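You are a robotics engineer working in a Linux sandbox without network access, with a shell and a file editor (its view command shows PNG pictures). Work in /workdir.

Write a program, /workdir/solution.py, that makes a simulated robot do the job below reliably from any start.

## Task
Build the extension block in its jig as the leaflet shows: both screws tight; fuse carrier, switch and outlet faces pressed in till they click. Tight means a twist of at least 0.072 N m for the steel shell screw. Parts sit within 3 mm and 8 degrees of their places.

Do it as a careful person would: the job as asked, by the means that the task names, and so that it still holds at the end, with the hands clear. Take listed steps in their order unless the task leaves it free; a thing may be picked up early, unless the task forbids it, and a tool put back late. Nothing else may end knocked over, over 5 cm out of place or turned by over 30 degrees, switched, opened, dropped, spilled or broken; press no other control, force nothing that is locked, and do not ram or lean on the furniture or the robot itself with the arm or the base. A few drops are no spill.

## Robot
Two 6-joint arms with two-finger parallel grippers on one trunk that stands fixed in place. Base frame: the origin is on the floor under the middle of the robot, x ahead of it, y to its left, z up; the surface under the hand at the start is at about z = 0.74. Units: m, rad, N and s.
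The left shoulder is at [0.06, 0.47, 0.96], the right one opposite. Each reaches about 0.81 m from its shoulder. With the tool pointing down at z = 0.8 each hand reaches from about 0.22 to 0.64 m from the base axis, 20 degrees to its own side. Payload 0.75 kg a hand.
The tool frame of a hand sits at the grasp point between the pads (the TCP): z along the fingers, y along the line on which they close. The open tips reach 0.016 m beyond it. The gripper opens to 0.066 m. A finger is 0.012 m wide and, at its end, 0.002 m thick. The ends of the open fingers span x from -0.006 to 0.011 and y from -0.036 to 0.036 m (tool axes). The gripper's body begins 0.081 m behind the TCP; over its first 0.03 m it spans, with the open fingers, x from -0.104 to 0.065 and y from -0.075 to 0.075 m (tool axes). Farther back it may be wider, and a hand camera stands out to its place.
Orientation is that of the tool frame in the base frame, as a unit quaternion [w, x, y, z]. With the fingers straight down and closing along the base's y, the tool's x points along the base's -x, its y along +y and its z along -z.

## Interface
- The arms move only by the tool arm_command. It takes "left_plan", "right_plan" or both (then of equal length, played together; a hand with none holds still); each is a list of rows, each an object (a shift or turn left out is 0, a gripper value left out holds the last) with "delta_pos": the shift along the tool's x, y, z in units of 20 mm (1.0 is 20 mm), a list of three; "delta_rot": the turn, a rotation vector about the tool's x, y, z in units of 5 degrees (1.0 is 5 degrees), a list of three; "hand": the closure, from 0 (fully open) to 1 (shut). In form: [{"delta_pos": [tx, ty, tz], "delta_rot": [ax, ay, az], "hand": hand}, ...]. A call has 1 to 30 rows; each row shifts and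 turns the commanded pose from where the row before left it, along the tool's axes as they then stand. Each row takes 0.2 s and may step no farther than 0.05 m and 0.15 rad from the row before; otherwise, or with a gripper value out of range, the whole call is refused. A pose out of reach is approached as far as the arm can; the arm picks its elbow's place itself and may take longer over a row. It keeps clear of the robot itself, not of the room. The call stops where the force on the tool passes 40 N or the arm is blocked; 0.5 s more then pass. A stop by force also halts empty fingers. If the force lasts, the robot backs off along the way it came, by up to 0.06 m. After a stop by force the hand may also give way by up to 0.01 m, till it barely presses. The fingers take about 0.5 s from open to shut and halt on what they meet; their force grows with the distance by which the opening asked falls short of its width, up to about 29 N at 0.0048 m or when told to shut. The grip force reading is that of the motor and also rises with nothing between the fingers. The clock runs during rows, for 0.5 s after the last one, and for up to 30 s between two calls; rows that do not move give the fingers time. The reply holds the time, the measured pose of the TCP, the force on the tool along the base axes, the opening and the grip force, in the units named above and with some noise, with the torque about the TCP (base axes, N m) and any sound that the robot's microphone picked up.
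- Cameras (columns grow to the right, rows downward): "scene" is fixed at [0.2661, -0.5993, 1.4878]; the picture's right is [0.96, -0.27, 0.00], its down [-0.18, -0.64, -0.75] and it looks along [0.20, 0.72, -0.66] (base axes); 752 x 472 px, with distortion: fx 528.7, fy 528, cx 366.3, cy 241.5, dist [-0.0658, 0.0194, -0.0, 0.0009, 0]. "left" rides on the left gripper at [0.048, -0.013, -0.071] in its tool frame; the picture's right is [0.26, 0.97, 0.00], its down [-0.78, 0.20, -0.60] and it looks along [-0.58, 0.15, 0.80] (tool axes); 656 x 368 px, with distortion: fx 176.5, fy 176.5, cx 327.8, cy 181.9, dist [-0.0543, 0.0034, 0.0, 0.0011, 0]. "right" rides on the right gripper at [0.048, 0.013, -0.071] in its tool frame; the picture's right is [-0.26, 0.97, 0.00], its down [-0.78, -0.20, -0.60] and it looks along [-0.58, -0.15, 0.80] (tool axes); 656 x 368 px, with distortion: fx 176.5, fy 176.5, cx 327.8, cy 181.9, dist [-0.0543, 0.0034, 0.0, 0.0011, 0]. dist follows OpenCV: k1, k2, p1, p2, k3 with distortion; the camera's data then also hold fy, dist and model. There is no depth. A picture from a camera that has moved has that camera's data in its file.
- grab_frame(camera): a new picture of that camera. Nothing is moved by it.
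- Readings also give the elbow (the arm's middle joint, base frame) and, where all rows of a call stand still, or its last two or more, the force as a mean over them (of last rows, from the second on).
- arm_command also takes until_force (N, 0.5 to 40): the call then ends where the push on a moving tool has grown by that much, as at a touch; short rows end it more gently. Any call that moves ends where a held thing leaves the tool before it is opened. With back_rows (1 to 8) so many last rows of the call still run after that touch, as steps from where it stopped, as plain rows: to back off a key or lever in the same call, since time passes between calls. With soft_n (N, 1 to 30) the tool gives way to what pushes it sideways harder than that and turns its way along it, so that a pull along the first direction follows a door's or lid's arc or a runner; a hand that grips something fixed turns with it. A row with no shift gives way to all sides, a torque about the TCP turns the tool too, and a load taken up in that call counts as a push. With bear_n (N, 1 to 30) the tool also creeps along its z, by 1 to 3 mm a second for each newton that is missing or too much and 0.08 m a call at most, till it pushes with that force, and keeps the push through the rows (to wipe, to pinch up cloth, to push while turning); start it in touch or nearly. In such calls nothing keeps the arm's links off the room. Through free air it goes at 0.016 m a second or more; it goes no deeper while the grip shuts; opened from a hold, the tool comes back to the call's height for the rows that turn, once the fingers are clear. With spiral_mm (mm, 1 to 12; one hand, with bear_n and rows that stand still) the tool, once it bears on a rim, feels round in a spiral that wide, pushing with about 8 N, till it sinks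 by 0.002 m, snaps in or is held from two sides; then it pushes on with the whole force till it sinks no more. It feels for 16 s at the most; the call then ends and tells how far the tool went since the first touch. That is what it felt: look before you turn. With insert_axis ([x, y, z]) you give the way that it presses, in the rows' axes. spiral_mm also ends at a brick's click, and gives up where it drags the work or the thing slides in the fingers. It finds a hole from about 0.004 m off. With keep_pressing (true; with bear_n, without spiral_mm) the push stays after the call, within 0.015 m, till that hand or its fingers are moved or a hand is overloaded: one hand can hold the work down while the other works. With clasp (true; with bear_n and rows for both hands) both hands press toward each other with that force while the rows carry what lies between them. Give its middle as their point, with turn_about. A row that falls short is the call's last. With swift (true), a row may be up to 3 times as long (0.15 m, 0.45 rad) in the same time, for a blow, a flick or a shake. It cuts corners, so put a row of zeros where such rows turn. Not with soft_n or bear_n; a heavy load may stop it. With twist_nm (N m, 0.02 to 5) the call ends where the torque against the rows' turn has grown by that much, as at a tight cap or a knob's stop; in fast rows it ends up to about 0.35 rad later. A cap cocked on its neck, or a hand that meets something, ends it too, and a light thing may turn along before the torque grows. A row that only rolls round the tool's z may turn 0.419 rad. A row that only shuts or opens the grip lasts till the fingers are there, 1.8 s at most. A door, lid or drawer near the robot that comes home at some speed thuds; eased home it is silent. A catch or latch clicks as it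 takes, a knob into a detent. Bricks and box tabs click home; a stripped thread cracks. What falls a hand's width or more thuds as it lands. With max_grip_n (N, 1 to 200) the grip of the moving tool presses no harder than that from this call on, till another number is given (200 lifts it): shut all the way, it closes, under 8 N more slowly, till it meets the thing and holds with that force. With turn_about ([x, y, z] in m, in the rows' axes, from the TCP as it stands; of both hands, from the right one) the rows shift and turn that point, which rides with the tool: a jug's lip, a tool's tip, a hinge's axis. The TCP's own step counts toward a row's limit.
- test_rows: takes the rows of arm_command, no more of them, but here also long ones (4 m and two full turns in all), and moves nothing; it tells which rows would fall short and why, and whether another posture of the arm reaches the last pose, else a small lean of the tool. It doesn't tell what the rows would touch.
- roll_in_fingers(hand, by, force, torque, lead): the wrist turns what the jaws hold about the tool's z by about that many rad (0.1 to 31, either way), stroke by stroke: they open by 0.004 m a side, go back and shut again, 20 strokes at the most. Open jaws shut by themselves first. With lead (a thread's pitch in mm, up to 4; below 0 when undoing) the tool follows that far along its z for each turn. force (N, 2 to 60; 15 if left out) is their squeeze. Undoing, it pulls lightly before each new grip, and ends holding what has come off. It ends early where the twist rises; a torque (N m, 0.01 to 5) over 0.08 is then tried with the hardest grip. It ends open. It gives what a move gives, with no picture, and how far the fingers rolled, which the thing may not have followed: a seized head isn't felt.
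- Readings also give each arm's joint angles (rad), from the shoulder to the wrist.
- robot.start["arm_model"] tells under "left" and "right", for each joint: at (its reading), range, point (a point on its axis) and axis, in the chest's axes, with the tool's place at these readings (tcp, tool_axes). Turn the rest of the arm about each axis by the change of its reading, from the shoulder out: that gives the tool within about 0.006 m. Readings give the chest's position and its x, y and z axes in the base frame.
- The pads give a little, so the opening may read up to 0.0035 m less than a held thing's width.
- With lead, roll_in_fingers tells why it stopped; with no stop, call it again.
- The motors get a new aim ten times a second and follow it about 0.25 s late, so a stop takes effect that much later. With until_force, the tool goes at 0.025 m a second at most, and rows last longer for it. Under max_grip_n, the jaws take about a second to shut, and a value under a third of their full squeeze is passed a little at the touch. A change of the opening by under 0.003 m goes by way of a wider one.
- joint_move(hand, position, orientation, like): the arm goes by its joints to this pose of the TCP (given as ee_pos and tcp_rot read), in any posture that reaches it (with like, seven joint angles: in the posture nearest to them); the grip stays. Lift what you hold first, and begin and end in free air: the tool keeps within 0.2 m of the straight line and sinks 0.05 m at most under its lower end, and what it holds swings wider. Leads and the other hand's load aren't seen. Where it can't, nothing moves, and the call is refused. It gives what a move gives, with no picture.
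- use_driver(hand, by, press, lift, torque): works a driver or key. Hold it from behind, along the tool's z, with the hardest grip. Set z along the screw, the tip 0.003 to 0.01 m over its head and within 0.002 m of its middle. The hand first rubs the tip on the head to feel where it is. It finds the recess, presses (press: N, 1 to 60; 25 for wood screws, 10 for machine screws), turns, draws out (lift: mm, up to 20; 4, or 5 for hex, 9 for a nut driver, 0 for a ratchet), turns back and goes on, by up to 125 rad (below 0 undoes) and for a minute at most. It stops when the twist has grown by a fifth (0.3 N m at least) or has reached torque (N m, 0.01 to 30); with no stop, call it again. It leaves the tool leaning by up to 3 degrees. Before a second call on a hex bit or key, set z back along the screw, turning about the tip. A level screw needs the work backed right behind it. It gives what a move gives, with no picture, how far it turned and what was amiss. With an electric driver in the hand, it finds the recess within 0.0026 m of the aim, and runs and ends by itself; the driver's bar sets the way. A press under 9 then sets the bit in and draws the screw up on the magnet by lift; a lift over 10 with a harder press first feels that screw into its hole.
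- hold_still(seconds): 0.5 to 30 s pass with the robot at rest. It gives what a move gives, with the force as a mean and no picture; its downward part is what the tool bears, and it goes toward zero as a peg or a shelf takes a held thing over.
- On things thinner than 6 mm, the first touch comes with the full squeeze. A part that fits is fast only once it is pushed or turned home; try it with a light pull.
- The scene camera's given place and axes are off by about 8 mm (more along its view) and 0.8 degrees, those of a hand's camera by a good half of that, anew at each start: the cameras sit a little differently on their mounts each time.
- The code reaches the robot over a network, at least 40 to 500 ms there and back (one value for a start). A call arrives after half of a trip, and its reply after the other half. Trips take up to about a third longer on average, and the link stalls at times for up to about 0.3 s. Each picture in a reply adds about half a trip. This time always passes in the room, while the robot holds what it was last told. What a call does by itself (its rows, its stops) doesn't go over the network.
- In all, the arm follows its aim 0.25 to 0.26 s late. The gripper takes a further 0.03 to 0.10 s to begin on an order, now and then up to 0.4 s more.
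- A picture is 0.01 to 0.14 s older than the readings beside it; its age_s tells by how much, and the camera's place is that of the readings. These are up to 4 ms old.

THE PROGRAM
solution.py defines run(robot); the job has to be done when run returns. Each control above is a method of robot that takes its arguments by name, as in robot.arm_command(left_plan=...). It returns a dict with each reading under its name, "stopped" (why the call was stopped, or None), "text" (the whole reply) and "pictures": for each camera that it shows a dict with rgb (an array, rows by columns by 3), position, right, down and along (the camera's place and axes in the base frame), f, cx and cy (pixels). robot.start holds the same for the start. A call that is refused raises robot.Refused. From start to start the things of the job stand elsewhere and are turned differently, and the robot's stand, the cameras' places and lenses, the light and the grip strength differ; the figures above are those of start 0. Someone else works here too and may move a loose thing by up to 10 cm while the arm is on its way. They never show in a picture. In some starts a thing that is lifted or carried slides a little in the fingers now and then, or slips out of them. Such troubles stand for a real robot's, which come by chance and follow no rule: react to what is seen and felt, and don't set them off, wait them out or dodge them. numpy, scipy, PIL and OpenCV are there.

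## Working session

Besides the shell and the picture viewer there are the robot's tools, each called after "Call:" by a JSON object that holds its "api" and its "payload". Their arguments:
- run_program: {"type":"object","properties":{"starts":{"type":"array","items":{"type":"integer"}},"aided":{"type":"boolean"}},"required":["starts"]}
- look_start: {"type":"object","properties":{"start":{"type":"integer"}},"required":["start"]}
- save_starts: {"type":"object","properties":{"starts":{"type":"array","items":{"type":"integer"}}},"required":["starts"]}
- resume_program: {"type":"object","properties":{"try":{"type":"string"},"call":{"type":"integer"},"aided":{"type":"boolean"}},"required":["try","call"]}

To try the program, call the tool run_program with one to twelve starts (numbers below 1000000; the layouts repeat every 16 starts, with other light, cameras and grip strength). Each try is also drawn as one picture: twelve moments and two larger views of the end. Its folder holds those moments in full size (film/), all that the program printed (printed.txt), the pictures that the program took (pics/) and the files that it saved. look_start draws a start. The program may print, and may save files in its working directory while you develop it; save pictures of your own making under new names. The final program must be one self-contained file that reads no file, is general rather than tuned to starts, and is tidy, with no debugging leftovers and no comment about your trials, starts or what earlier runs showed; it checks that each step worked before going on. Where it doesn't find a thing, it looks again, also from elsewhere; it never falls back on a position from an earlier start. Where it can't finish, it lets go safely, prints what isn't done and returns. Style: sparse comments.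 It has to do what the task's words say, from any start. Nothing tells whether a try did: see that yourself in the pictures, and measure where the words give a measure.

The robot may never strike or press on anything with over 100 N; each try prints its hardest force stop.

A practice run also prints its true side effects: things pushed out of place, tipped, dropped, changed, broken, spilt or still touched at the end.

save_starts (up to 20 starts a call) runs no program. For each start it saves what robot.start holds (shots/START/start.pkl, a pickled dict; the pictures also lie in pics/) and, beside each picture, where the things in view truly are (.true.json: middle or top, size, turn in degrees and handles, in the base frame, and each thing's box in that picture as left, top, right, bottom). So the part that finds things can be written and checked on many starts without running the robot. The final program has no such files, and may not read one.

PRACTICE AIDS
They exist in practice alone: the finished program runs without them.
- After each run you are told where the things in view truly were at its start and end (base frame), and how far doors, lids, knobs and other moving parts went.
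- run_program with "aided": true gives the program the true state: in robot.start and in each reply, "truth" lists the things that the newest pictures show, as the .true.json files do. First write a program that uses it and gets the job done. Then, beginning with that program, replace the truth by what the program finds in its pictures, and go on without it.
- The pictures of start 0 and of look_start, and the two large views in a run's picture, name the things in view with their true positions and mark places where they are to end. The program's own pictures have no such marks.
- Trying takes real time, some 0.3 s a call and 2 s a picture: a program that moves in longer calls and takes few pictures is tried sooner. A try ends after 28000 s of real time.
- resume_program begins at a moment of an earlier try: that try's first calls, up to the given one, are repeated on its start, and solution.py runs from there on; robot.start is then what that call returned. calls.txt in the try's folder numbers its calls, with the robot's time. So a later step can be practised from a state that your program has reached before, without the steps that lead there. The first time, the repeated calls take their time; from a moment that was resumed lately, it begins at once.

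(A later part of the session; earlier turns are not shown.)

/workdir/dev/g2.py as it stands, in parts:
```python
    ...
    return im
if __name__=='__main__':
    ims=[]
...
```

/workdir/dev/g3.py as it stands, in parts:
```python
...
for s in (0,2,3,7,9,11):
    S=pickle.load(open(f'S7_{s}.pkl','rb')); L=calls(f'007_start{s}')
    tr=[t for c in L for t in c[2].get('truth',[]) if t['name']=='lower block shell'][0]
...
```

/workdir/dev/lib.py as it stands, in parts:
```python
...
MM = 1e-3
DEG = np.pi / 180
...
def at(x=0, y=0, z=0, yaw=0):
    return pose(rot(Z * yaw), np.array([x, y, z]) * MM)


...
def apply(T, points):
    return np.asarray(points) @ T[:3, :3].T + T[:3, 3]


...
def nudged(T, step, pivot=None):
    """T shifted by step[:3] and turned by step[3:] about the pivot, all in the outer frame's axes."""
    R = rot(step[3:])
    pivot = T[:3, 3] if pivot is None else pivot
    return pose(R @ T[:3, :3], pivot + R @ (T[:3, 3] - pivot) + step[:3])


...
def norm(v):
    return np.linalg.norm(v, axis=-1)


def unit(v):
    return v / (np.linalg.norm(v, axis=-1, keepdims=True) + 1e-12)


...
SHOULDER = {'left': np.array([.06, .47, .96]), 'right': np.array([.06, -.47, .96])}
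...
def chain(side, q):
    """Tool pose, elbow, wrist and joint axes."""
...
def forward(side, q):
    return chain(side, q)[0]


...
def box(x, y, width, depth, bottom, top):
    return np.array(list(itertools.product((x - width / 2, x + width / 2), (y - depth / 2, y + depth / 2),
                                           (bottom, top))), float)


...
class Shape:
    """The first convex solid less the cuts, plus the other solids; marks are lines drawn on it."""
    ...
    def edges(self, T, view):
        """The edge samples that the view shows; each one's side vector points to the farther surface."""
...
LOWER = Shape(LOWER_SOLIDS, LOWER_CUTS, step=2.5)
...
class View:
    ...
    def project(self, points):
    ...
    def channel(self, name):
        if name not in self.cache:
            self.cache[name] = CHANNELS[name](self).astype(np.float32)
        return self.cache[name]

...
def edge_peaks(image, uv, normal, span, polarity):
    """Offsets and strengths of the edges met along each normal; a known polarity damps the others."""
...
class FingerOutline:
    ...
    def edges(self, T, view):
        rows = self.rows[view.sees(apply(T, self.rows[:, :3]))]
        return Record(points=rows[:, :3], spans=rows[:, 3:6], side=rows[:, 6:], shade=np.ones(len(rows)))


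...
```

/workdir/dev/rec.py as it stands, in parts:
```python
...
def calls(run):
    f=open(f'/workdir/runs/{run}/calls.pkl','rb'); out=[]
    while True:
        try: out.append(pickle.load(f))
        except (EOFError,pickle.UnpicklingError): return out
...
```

View /workdir/v/a.png

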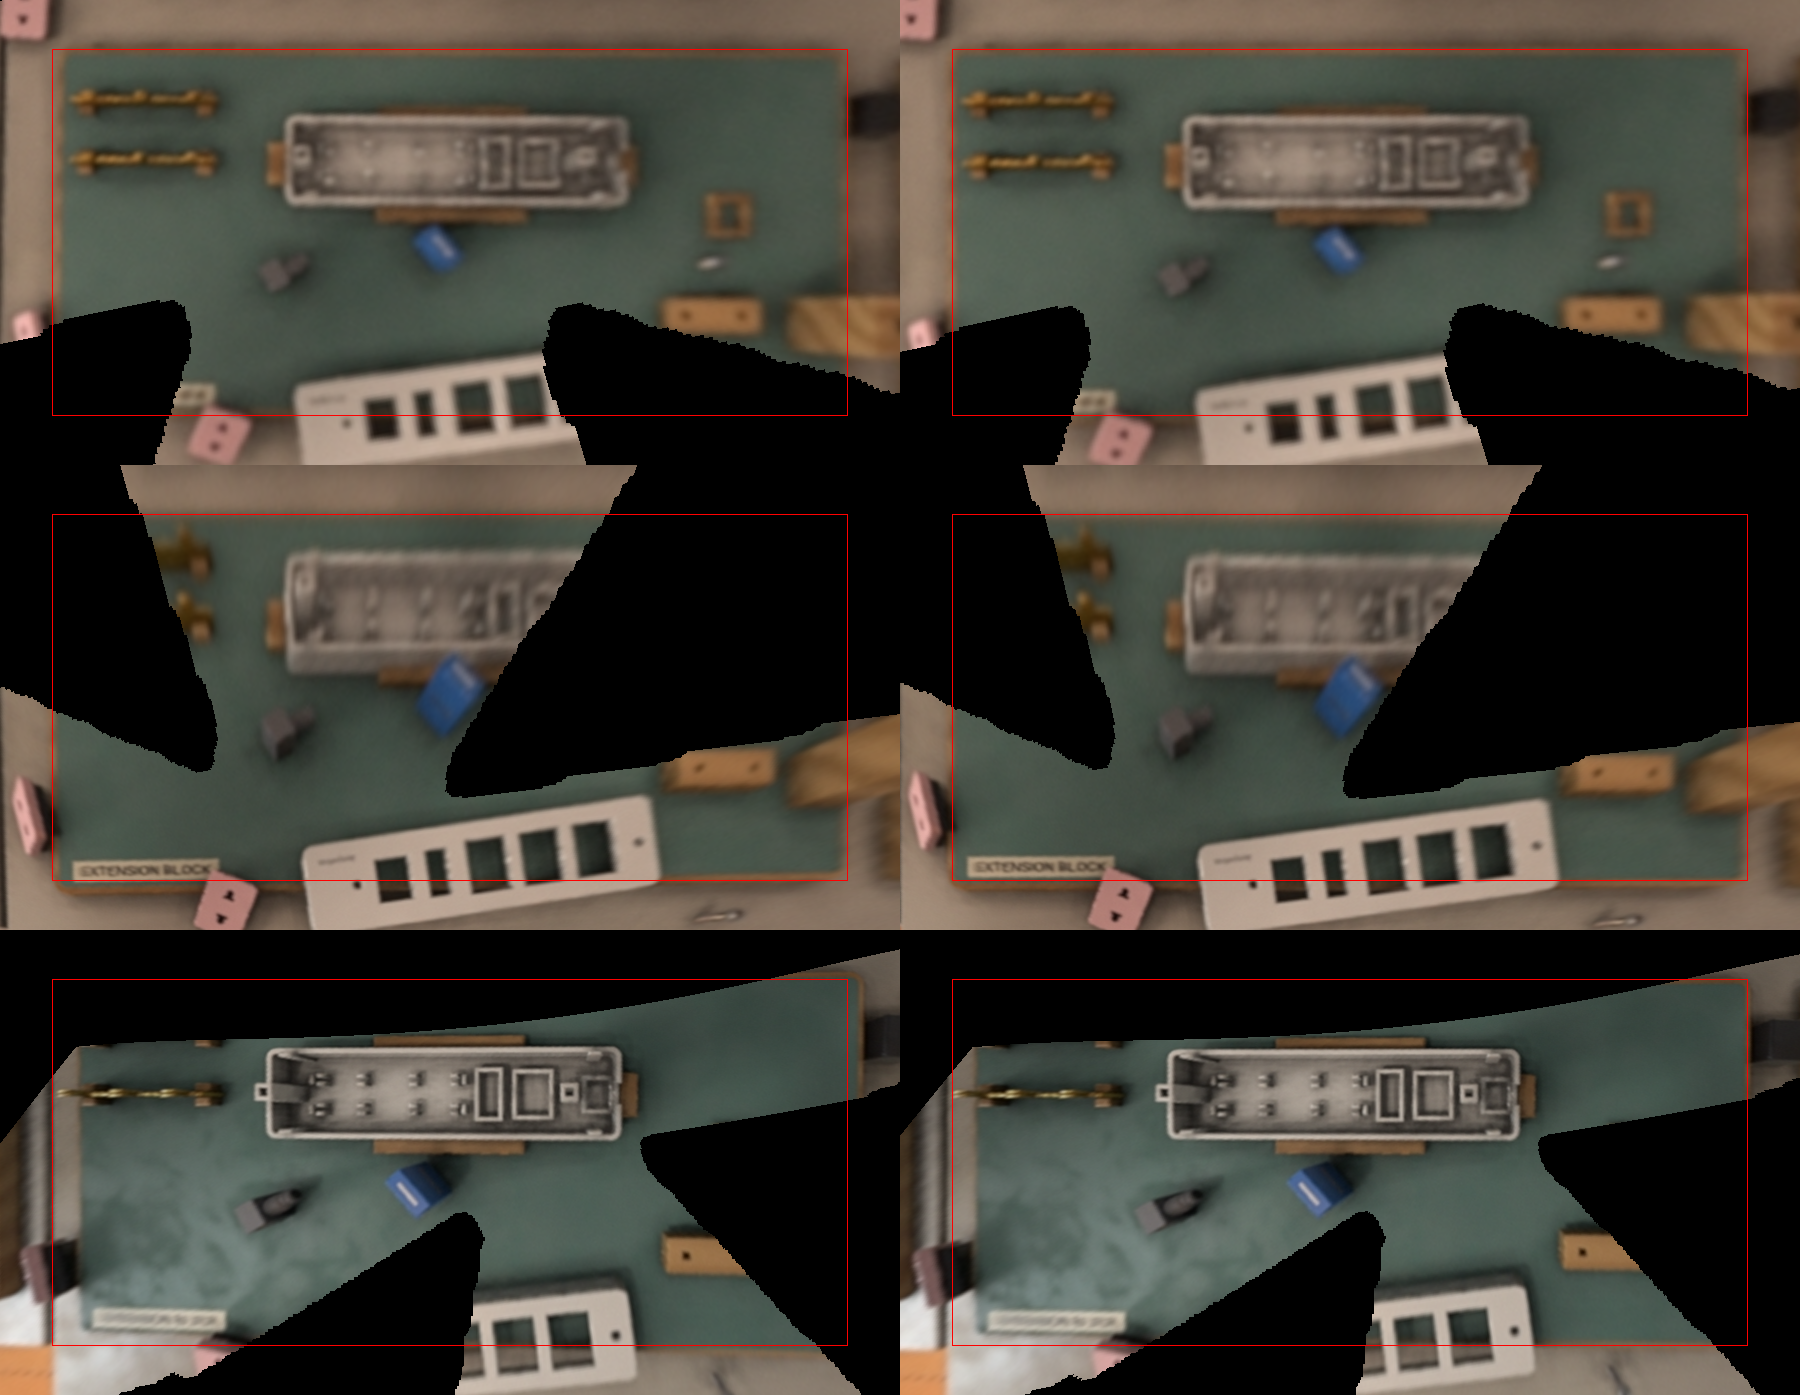

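```bash
cd /workdir/dev; cat > ba.py <<'E'
from dbg import *
TRUE={0:(550,45),2:(550,45),3:(600,-55),7:(550,-5),9:(550,45),11:(550,45)}
def observe(v,shape,T,span,channel,polar=True):
    e=shape.edges(T,v)
    if len(e.points)<6: return None
    P=apply(T,e.points); uv=v.project(P)
    along=v.project(P+e.spans@T[:3,:3].T*.1)-uv; n=unit(along[:,::-1]*[1,-1])
    n*=np.sign(((v.project(P+1e-4*unit(e.side)@T[:3,:3].T)-uv)*n).sum(1))[:,None]
    off,st=edge_peaks(v.channel(channel),uv,n,span,e.shade*polar)
    a=st*np.exp(-.5*(off/span)**2); k=a.argmax(1); i=np.arange(len(k)); s=st[i,k]
    w=np.minimum(norm(along)*10/3,1)*s**2/(s**2+.04**2)
    return Record(P=e.points,n=n,d=(uv*n).sum(1)+off[i,k],w=np.sqrt(w),spans=e.spans)
def grav(side,q):
    T,el,wr,ax=chain(side,q); o=[SHOULDER[side]]*2+[el,wr,wr,wr]
    ms=[(.8,(SHOULDER[side]+el)/2,1),(.7,(el+wr)/2,3),(.5,wr+.06*T[:3,2],4),(.45,apply(T,[-.01,0,-.1]),5)]
    return np.array([sum(m*np.cross(c-o[j],-9.81*Z)@ax[j] for m,c,l in ms if l>=j) for j in range(6)])
def place(v,x,o):
    a=v.arm; dq=x[:6]*.03
    if 'sag' in o: dq=dq+x[16:22]*v.g*[0,.005,.005,.02,.02,.02]
    if 'play' in o: dq=dq+x[22:28]*np.tanh(v.g/.02)*.01
    if 'head' in o: dq=dq+x[28:34]*v.head*.01
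    v.T=forward(a.side,v.read_q+dq)@nudged(a.seen_mount,x[6:12]*([.001]*3+[.01]*3),.016*Z)
    v.K=v.K0.copy(); v.dist=v.d0.copy()
    if 'lens' in o: v.K[0,0]*=1+x[12]*.01; v.K[1,1]*=1+x[12]*.01; v.dist[0]+=x[13]*.003; v.K[:2,2]+=x[14:16]*1.5
def solve(S,s,h,o,mat,spans=(8,6,4,3,2,2),x=None,fitmat=True):
    J=at(*TRUE[s],752,-90*DEG); V=[v for v in S.views if v.arm.side==h]; a=S.arms[h]
    for k,v in enumerate(V):
        if not hasattr(v,'K0'): v.K0=v.K.copy(); v.d0=v.dist.copy(); v.g=grav(h,v.read_q); v.head=np.sign(v.read_q-V[k-1].read_q)
    if x is None:
        x=np.zeros(38); x[:6]=a.offset/.03; first=True
    else: first=False
    for span in spans:
        m=np.array(mat)+x[34:38]
        M=Shape([box((m[0]+m[1])/2,(m[2]+m[3])/2,m[1]-m[0],m[3]-m[2],-.01,0)],step=5)
        obs=[]
        for v in V:
            if not first: place(v,x,o)
            for sh,ch in((LOWER,'colour'),(M,'green')):
                b=observe(v,sh,S.jig if first else J,span,ch)
                if b: 
                    b.k=None
                    if sh is M: b.k=np.where(abs(b.spans[:,0])>abs(b.spans[:,1]),2+(b.P[:,1]>0),0+(b.P[:,0]>0)); b.D=np.eye(3)[b.k//2]*MM
                    obs.append((v,b))
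        first=False; x0=x.copy()
        def res(x,raw=False):
            for v in V: place(v,x,o)
            r=[b.w*((v.project(apply(J,b.P if b.k is None else b.P+b.D*(x-x0)[34:38][b.k][:,None]))*b.n).sum(1)-b.d) for v,b in obs]
            if raw: return r
            r=np.concatenate(r); c=span/4
            return np.r_[r/(1+(r/c)**2)**.35,x[:34]*1.,x[34:]*(.1 if fitmat else 100)]
        x=least_squares(res,x,method='lm',max_nfev=300).x
    r=res(x,True)
    return x,(res(x)**2).sum(),obs,r
if __name__=='__main__':
  for s in map(int,sys.argv[1:]):
    S=pickle.load(open(f'S7_{s}.pkl','rb'))
    for h in SHOULDER:
        mat=(-262,262,-164,74); x0=None
        for o in ((),('lens',),('sag',),('play',),('head',),('lens','sag','play')):
            x,c,obs,r=solve(S,s,h,o,mat,x=x0,spans=(8,6,4,3,2,2) if x0 is None else (4,3,2))
            if x0 is None: x0=x
            print(s,h[0],o,round(c),'mat',(mat+x[34:]).round(1),'off',(x[:6]*30).round(0),'mnt',x[6:12].round(1),*[(x[a:b]).round(1) for n,a,b in(('lens',12,16),('sag',16,22),('play',22,28),('head',28,34)) if n in o],flush=True)
E
(timeout 550 python3 ba.py 0 3 > o1.txt &  timeout 550 python3 ba.py 9 11 > o2.txt; wait); cat o1.txt o2.txt
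```

```text
0 l () 621 mat [-262.5  260.3 -165.9   75.6] off [  1. -12.   7. -20.  -2.  12.] mnt [-0.2 -0.7  1.1 -0.2 -0.6  0.1]
0 l ('lens',) 598 mat [-262.3  262.3 -165.7   75.7] off [  1.  -9.   6. -20.  -4.  13.] mnt [-0.3 -1.   3.  -0.  -0.1  0.1] [-0.8 -0.3 -0.3 -1.3]
0 l ('sag',) 599 mat [-262.7  259.9 -164.7   74.9] off [  3. -19.   1. -20.  -3.  16.] mnt [-0.8 -0.1 -0.1 -0.  -0.3  0.2] [ 0.   0.3  0.2  0.7 -0.2  0.2]
0 l ('play',) 648 mat [-262.9  257.9 -165.    75. ] off [  3.   2.  -2. -20.   2.  15.] mnt [-0.6 -0.3 -3.5 -0.1 -0.3  0.2] [ 0.   0.  -0.   0.  -0.3  0.3]
0 l ('head',) 574 mat [-262.9  260.2 -165.1   75.1] off [  5.  -5.  13. -23. -17.  18.] mnt [-0.4 -1.  -3.4 -0.4 -0.1  0.2] [ 0.   0.1  0.2  0.1  0.6 -0.2]
0 l ('lens', 'sag', 'play') 570 mat [-262.7  262.5 -165.    75.2] off [  3.  -7.  -8. -20.  -5.  15.] mnt [-1.9 -0.1  0.9  0.2  0.   0.2] [-1.4 -0.  -0.3 -0.6] [ 0.   0.1  0.8  0.9 -0.8 -0. ] [ 0.  -0.1 -0.1 -0.   0.1  0.2]
0 r () 997 mat [-260.6  263.4 -166.2   74.9] off [-35.   1. -11.  77.  50.  35.] mnt [ 0.1 -0.   0.6  0.5 -0.2  0.4]
0 r ('lens',) 954 mat [-258.9  263.7 -166.    74.3] off [-36.   2. -12.  79.  50.  36.] mnt [ 1.1 -1.2  0.4  0.6  0.5  0.4] [ 0.1  0.8 -0.9 -0.8]
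0 r ('sag',) 933 mat [-261.4  263.9 -166.2   75. ] off [-36.  -3.  13.  81.  48.  32.] mnt [ 0.5 -0.3 -0.8  0.6 -0.3  0.4] [ 0.   0.2 -1.5 -0.5  1.8 -1.1]
0 r ('play',) 984 mat [-260.2  264.4 -165.9   75.1] off [-35.   2. -12.  78.  53.  35.] mnt [ 0.1 -0.2  0.1  0.5 -0.2  0.4] [ 0.   0.  -0.1 -0.2 -0.2 -0.1]
0 r ('head',) 947 mat [-260.1  263.6 -166.3   74.8] off [-34.  -0. -10.  76.  50.  35.] mnt [ 0.1 -0.3  1.   0.4 -0.5  0.4] [ 0.  -0.1 -0.1 -0.1 -0.2 -0.1]
0 r ('lens', 'sag', 'play') 898 mat [-260.7  264.5 -166.    74.9] off [-37.  -4.  14.  80.  49.  34.] mnt [ 1.5 -1.1 -1.2  0.7  0.1  0.4] [ 0.3  0.1 -0.8 -0.6] [ 0.   0.2 -1.6 -0.5  2.1 -0. ] [ 0.  -0.   0.1  0.  -0.1 -0.5]
3 l () 765 mat [-264.7  264.1 -165.    75.1] off [ -7.  18. -26.  35.  42.  66.] mnt [-0.9  1.4 -0.2  0.1 -0.5  0.7]
3 l ('lens',) 791 mat [-264.   263.  -165.4   75. ] off [ -8.  18. -27.  34.  42.  64.] mnt [ 0.1  1.2 -1.6  0.1 -0.5  0.7] [0.6 0.4 0.3 0.1]
3 l ('sag',) 690 mat [-263.6  262.4 -165.2   75.5] off [ -8.  43. -22.  36.  45.  67.] mnt [-0.9  1.4 -2.2  0.3 -0.   0.7] [ 0.  -0.4 -0.7  0.2  0.  -2.1]
3 l ('play',) 708 mat [-263.8  262.9 -164.7   75.2] off [ -8.  18. -26.  39.  40.  67.] mnt [-0.9  1.2 -0.1  0.2 -0.6  0.7] [ 0.   0.2 -0.3  0.2  0.2 -0.7]
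3 l ('head',) 675 mat [-263.5  262.9 -165.2   75.4] off [ -7.  24. -32.  33.  44.  68.] mnt [-1.   1.8 -2.   0.2  0.1  0.8] [ 0.  -0.1  0.1  0.1 -0.1 -0.1]
3 l ('lens', 'sag', 'play') 626 mat [-263.4  262.2 -164.9   75.3] off [ -8.  45. -26.  37.  44.  66.] mnt [-0.9  1.6 -1.9  0.1  0.   0.7] [-0.4  0.3  0.3 -0.3] [ 0.  -0.5 -0.4 -0.3  0.  -0. ] [ 0.   0.5 -0.3  0.2  0.  -0.3]
3 r () 854 mat [-260.2  263.8 -164.8   74.6] off [  2.  -1.   7.   2. -17.  31.] mnt [ 0.   0.4 -3.9  0.  -0.1  0.3]
3 r ('lens',) 801 mat [-260.8  263.8 -165.1   74.8] off [  2.  -2.   9.   2. -17.  32.] mnt [ 0.2 -0.4 -1.9  0.1  0.4  0.4] [-0.8  0.3 -0.7 -1. ]
3 r ('sag',) 809 mat [-259.8  263.8 -164.6   74.4] off [  1.  -8.  18.   3. -15.  30.] mnt [-0.3  0.2 -2.7 -0.1 -0.1  0.3] [ 0.   0.1 -0.6  0.1  0.8  1.4]
3 r ('play',) 826 mat [-259.7  263.4 -164.5   74.4] off [  1.   0.   5.   4. -16.  29.] mnt [-0.1  0.2 -3.8  0.1 -0.   0.3] [ 0.   0.   0.1 -0.1  0.   0.5]
3 r ('head',) 763 mat [-261.2  263.5 -164.9   74.6] off [  0.   0.   8.   3. -20.  31.] mnt [ 0.2  0.6 -5.   0.1 -0.3  0.3] [-0.1  0.   0.   0.1 -0.  -0.3]
3 r ('lens', 'sag', 'play') 709 mat [-261.2  264.4 -165.2   74.7] off [  1. -11.  19.   3. -16.  30.] mnt [-0.5 -0.8 -0.   0.   0.4  0.3] [-0.9  0.3 -0.6 -0.9] [ 0.   0.1 -0.7  0.8  1.3  0. ] [ 0.  -0.1  0.2 -0.2 -0.1  0.7]
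9 l () 867 mat [-262.   260.3 -164.7   74.9] off [-10.  -5.  10.  15. -20. -29.] mnt [-1.1  0.3  0.4  0.3  0.2 -0.3]
9 l ('lens',) 811 mat [-261.7  261.9 -165.    74.9] off [-10.  -3.   9.  15. -20. -30.] mnt [-1.9  0.2  1.7  0.3  0.5 -0.3] [-1.   0.1  0.  -0.5]
9 l ('sag',) 828 mat [-262.1  261.5 -164.7   74.8] off [ -9. -12.  16.  13. -19. -27.] mnt [-1.   0.2 -0.1  0.3  0.2 -0.3] [ 0.   0.2 -0.4 -0.1 -0.2 -0.7]
9 l ('play',) 884 mat [-262.1  260.3 -164.7   74.9] off [-10.  -3.   8.  15. -19. -29.] mnt [-1.   0.4  0.3  0.3  0.1 -0.3] [ 0.  -0.   0.1 -0.  -0.  -0.2]
9 l ('head',) 848 mat [-262.1  261.  -165.    74.8] off [-10.  -4.  12.  15. -22. -30.] mnt [-1.1  0.2 -0.4  0.3  0.2 -0.3] [ 0.   0.  -0.1  0.1 -0.1 -0.1]
9 l ('lens', 'sag', 'play') 750 mat [-261.8  262.7 -164.9   74.9] off [ -9.  -7.   9.  13. -24. -29.] mnt [-1.6  0.1  1.1  0.3  0.6 -0.3] [-0.8  0.   0.1 -0.5] [ 0.   0.1  0.3 -0.1 -1.6 -0. ] [ 0.  -0.1  0.1 -0.   0.3 -0.5]
9 r () 904 mat [-261.4  263.  -165.3   75. ] off [-23.  -5.   3.  48.  14.  -6.] mnt [-0.3  0.6 -0.7 -0.2 -0.3 -0.1]
9 r ('lens',) 876 mat [-262.7  263.3 -165.6   75. ] off [-23.  -4.   3.  49.  14.  -5.] mnt [ 0.  -0.7  1.2 -0.1  0.3 -0.1] [-0.8  0.2 -1.  -1. ]
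9 r ('sag',) 897 mat [-262.   263.  -165.4   75. ] off [-23.  -4.   7.  50.  13.  -6.] mnt [-0.   0.7 -1.2 -0.1 -0.4 -0.1] [ 0.   0.  -0.2 -0.6 -0.  -0.3]
9 r ('play',) 885 mat [-261.6  262.8 -164.8   74.8] off [-24.  -3.   2.  51.  14.  -8.] mnt [-0.6  0.3 -1.2 -0.  -0.3 -0.1] [ 0.  -0.   0.  -0.3 -0.1 -0.1]
9 r ('head',) 849 mat [-261.   262.8 -164.6   74.7] off [-23.  -3.   2.  48.  13.  -7.] mnt [-0.2  0.  -0.9 -0.1 -0.2 -0.1] [-0.1  0.   0.1 -0.  -0.  -0.1]
9 r ('lens', 'sag', 'play') 839 mat [-263.3  262.6 -165.3   74.9] off [-24.   9. -10.  52.  16.  -6.] mnt [-0.6 -1.  -0.6  0.2 -0.1 -0.1] [-1.1 -0.  -1.1 -0.6] [ 0.  -0.2  0.4  0.1 -0.5  0. ] [ 0.   0.1 -0.1 -0.4 -0.1 -0.1]
11 l () 1055 mat [-262.5  258.1 -165.8   74.8] off [  2. -16.  32. -45. -53. -72.] mnt [-1.   1.  -3.5  0.4 -0.1 -0.8]
11 l ('lens',) 1027 mat [-261.8  260.4 -165.6   74.8] off [  2. -15.  33. -46. -54. -73.] mnt [-2.9  1.1 -0.7  0.4  0.2 -0.8] [-1.8  0.5  0.2 -0.4]
11 l ('sag',) 1019 mat [-262.3  258.8 -164.7   74.6] off [  7. -45.  58. -51. -52. -66.] mnt [-1.7  1.  -1.9  0.4 -0.1 -0.7] [ 0.   0.7 -1.3 -0.1  0.6  0.4]
11 l ('play',) 1088 mat [-262.4  258.1 -165.7   74.8] off [  2. -13.  28. -45. -52. -72.] mnt [-1.1  1.  -3.7  0.4 -0.1 -0.8] [ 0.  -0.1  0.3 -0.  -0.  -0.1]
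11 l ('head',) 1027 mat [-262.8  259.1 -164.9   75.4] off [  3. -26.  41. -44. -55. -68.] mnt [-2.1  1.1 -0.8  0.6 -0.4 -0.8] [ 0.   0.2 -0.2  0.   0.1  0.4]
11 l ('lens', 'sag', 'play') 869 mat [-262.9  263.1 -166.5   75.2] off [  7. -21.   5. -49. -54. -66.] mnt [-3.   1.2  1.4  0.5  0.7 -0.7] [-2.5 -0.   0.3 -1.1] [ 0.   0.1  1.7 -0.7 -3.9 -0.2] [ 0.  -0.2  0.1  0.8  0.8  0.4]
11 r () 708 mat [-262.9  263.7 -165.2   74.8] off [-16.  -6.   7.  33.   6. -27.] mnt [ 0.1  0.7 -0.5  0.2  0.  -0.3]
11 r ('lens',) 635 mat [-261.9  263.6 -165.6   75. ] off [-16.  -2.   4.  34.   7. -27.] mnt [ 0.7 -0.7 -0.5  0.2  0.4 -0.3] [-0.4  0.2 -1.  -0.6]
11 r ('sag',) 694 mat [-262.8  263.7 -165.7   74.8] off [-16.   3.   3.  34.   7. -28.] mnt [ 0.4  0.7 -2.5  0.2 -0.1 -0.3] [ 0.  -0.1  0.  -0.5 -0.4 -0.7]
11 r ('play',) 699 mat [-262.7  263.7 -165.2   75. ] off [-16.  -4.   6.  34.   5. -27.] mnt [ 0.2  0.7 -1.2  0.2 -0.  -0.3] [ 0.  -0.   0.1 -0.2 -0.1 -0.3]
11 r ('head',) 694 mat [-262.6  263.4 -165.    74.9] off [-16.  -5.   7.  33.   6. -29.] mnt [-0.   0.7 -0.6  0.1  0.2 -0.3] [-0.   0.1 -0.  -0.  -0.   0. ]
11 r ('lens', 'sag', 'play') 615 mat [-262.6  263.7 -165.5   75.1] off [-16.   3.  -3.  33.   8. -26.] mnt [ 0.7 -1.1 -1.   0.2  0.5 -0.3] [-0.7  0.2 -1.3 -0.8] [ 0.  -0.1  0.3 -0.  -0.5  0. ] [ 0.   0.  -0.   0.  -0.  -0.3]
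```

```bash
cd /workdir/dev; python3 - <<'E'
from rec import *
seen={}
for s in (0,2,3,7,9,11):
    for c in calls(f'007_start{s}'):
        for t in c[2].get('truth',[]): seen.setdefault((t['name'],t['tilt']>5),(s,t))
for k,v in sorted(seen.items()): print(v)
E
cat models.py | head -80
```

```text
(2, {'name': 'black mains switch', 'centre': [0.615, 0.111, 0.768], 'size': [0.02, 0.026, 0.032], 'yaw': 96.0, 'tilt': 0, 'foot_top_z': [0.752, 0.784]})
(0, {'name': 'black mains switch', 'centre': [0.586, -0.243, 0.75], 'size': [0.02, 0.026, 0.032], 'yaw': -3.0, 'tilt': 90, 'foot_top_z': [0.74, 0.76]})
(0, {'name': 'black panda ear', 'centre': [0.424, 0.485, 0.763], 'size': [0.022, 0.022, 0.017], 'yaw': -90.0, 'tilt': 0, 'foot_top_z': [0.754, 0.771]})
(0, {'name': 'blue fuse carrier', 'centre': [0.492, 0.057, 0.767], 'size': [0.012, 0.028, 0.03], 'yaw': 131.0, 'tilt': 0, 'foot_top_z': [0.752, 0.782]})
(3, {'name': 'blue fuse carrier', 'centre': [0.414, -0.116, 0.746], 'size': [0.012, 0.028, 0.03], 'yaw': -92.0, 'tilt': 90, 'foot_top_z': [0.74, 0.752]})
(0, {'name': 'brass contact strip', 'centre': [0.59, 0.25, 0.761], 'size': [0.096, 0.004, 0.019], 'yaw': -90.0, 'tilt': 0, 'foot_top_z': [0.752, 0.771]})
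(3, {'name': 'brass frame screw', 'centre': [0.47, -0.617, 0.764], 'size': [0.009, 0.009, 0.02], 'yaw': -90.0, 'tilt': 0, 'foot_top_z': [0.754, 0.774]})
(0, {'name': 'cream switch module', 'centre': [0.45, -0.375, 0.768], 'size': [0.024, 0.039, 0.032], 'yaw': -90.0, 'tilt': 0, 'foot_top_z': [0.752, 0.784]})
(0, {'name': 'cross screwdriver', 'centre': [0.444, -0.192, 0.858], 'size': [0.204, 0.034, 0.031], 'yaw': 92.0, 'tilt': 88, 'foot_top_z': [0.756, 0.961], 'handles': [[0.444, -0.195, 0.915]]})
(0, {'name': 'extension block leaflet', 'centre': [0.782, 0.047, 0.873], 'size': [0.42, 0.193, 0.265], 'yaw': -89.0, 'tilt': 0, 'foot_top_z': [0.74, 1.005]})
(0, {'name': 'extension block work board', 'centre': [0.505, 0.045, 0.775], 'size': [0.536, 0.25, 0.07], 'yaw': -90.0, 'tilt': 0, 'foot_top_z': [0.74, 0.81]})
(0, {'name': 'grey cord sleeve', 'centre': [0.478, 0.155, 0.762], 'size': [0.031, 0.018, 0.02], 'yaw': -61.0, 'tilt': 0, 'foot_top_z': [0.752, 0.772]})
(11, {'name': 'grey cord sleeve', 'centre': [0.652, -0.219, 0.749], 'size': [0.031, 0.018, 0.02], 'yaw': -105.0, 'tilt': 90, 'foot_top_z': [0.74, 0.758]})
(0, {'name': 'grey dimmer module', 'centre': [0.45, -0.43, 0.77], 'size': [0.024, 0.039, 0.037], 'yaw': -90.0, 'tilt': 0, 'foot_top_z': [0.752, 0.789]})
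(0, {'name': 'grey module frame', 'centre': [0.567, -0.395, 0.758], 'size': [0.112, 0.056, 0.011], 'yaw': -90.0, 'tilt': 0, 'foot_top_z': [0.752, 0.763]})
(0, {'name': 'lower block shell', 'centre': [0.55, 0.045, 0.765], 'size': [0.22, 0.056, 0.027], 'yaw': -90.0, 'tilt': 0, 'foot_top_z': [0.752, 0.779]})
(0, {'name': 'night light back shell', 'centre': [0.541, 0.595, 0.783], 'size': [0.085, 0.071, 0.021], 'yaw': -90.0, 'tilt': 0, 'foot_top_z': [0.772, 0.793]})
(0, {'name': 'night light leaflet', 'centre': [0.754, 0.595, 0.873], 'size': [0.42, 0.193, 0.265], 'yaw': -90.0, 'tilt': 0, 'foot_top_z': [0.74, 1.005]})
(0, {'name': 'night light work board', 'centre': [0.5, 0.595, 0.759], 'size': [0.44, 0.2, 0.038], 'yaw': -90.0, 'tilt': 0, 'foot_top_z': [0.74, 0.778]})
(0, {'name': 'panda eye', 'centre': [0.478, 0.405, 0.761], 'size': [0.016, 0.016, 0.014], 'yaw': -90.0, 'tilt': 0, 'foot_top_z': [0.754, 0.768]})
(0, {'name': 'pink outlet face', 'centre': [0.657, 0.337, 0.746], 'size': [0.031, 0.039, 0.012], 'yaw': -93.0, 'tilt': 0, 'foot_top_z': [0.74, 0.752]})
(0, {'name': 'pink outlet face', 'centre': [0.429, 0.324, 0.752], 'size': [0.031, 0.039, 0.012], 'yaw': 103.0, 'tilt': 44, 'foot_top_z': [0.737, 0.767]})
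(0, {'name': 'pink panda nose', 'centre': [0.478, 0.46, 0.761], 'size': [0.012, 0.012, 0.014], 'yaw': -90.0, 'tilt': 0, 'foot_top_z': [0.754, 0.768]})
(0, {'name': 'steel shell screw', 'centre': [0.356, -0.136, 0.75], 'size': [0.009, 0.009, 0.02], 'yaw': 16.0, 'tilt': 0, 'foot_top_z': [0.74, 0.76]})
(9, {'name': 'steel shell screw', 'centre': [0.575, -0.228, 0.743], 'size': [0.009, 0.009, 0.02], 'yaw': 103.0, 'tilt': 81, 'foot_top_z': [0.736, 0.75]})
(0, {'name': 'upper block shell', 'centre': [0.389, 0.036, 0.759], 'size': [0.22, 0.056, 0.014], 'yaw': 98.0, 'tilt': 0, 'foot_top_z': [0.752, 0.766]})
(11, {'name': 'upper block shell', 'centre': [0.337, 0.127, 0.753], 'size': [0.22, 0.056, 0.014], 'yaw': -106.0, 'tilt': 7, 'foot_top_z': [0.74, 0.767]})
(0, {'name': 'wall unit work board', 'centre': [0.505, -0.535, 0.775], 'size': [0.536, 0.25, 0.07], 'yaw': -90.0, 'tilt': 0, 'foot_top_z': [0.74, 0.81]})
(0, {'name': 'white panda face', 'centre': [0.555, 0.45, 0.76], 'size': [0.076, 0.06, 0.016], 'yaw': -90.0, 'tilt': 0, 'foot_top_z': [0.752, 0.768]})
(0, {'name': 'white socket module', 'centre': [0.45, -0.32, 0.765], 'size': [0.024, 0.039, 0.026], 'yaw': -90.0, 'tilt': 0, 'foot_top_z': [0.752, 0.778]})
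from fitlib import *
def ring(x,sx,sy,t,z0,z1):
    return [cbox(x+s*(sx+t)/2,0,t,sy+2*t,z0,z1) for s in(-1,1)]+[cbox(x,s*(sy+t)/2,sx,t,z0,z1) for s in(-1,1)]
LOW=dict(L=220,W=56,H=16,t=2.5,fl=2.5,r=5,pa=-100,pb=79,pw=9,ph=27,hw=4.4,fx=28,fw=13,fd=29,pz=9.5,pt=2,sx=56,sw=21,sd=27,cx=97,cw=14,cd=19,cz=8,nw=13,nz=13,
 k0=-83,k1=-52,k2=-20,k3=8,ky=9.5,kz=9.5,kl=4,kg=2.4,kt=2,tx=94,tl=8,ty=23.5,tt=2,tz=19)
def lower(P,forks=True):
    g=type('P',(),P); S=[slab(0,0,g.L,g.W,g.r,0,g.H)]
    cuts=[slab(0,0,g.L-2*g.t,g.W-2*g.t,g.r-g.t,g.fl,g.H),box(g.L/2-g.t,g.L/2,-g.nw/2,g.nw/2,g.nz,g.H)]
    for x in(g.pa,g.pb): S+=ring(x,g.hw,g.hw,(g.pw-g.hw)/2,g.fl,g.ph)
    S+=ring(g.fx,g.fw,g.fd,g.pt,g.fl,g.pz)+ring(g.sx,g.sw,g.sd,g.pt,g.fl,g.pz)+ring(g.cx,g.cw,g.cd,g.pt,g.fl,g.cz)
    if forks:
        S+=[cbox(x,a*g.ky+b*(g.kg+g.kt)/2,g.kl,g.kt,g.fl,g.kz) for x in(g.k0,g.k1,g.k2,g.k3) for a in(-1,1) for b in(-1,1)]
    S+=[cbox(a*g.tx,b*g.ty,g.tl,g.tt,g.fl,g.tz) for a in(-1,1) for b in(-1,1)]
    return dict(solids=S,cuts=cuts)
def white_pol(e):
    # n points to side a; expected sign of brightness change along n
    ua=(e['Na'][:,2]>.9)&(e['ka']>=0); ub=e['Nb'][:,2]>.9
    return np.where(e['ka']<0,-1*ub,np.where(ub&(~ua|e['jump']),-1,np.where(ua&~ub&~e['jump'],1,0)))
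```

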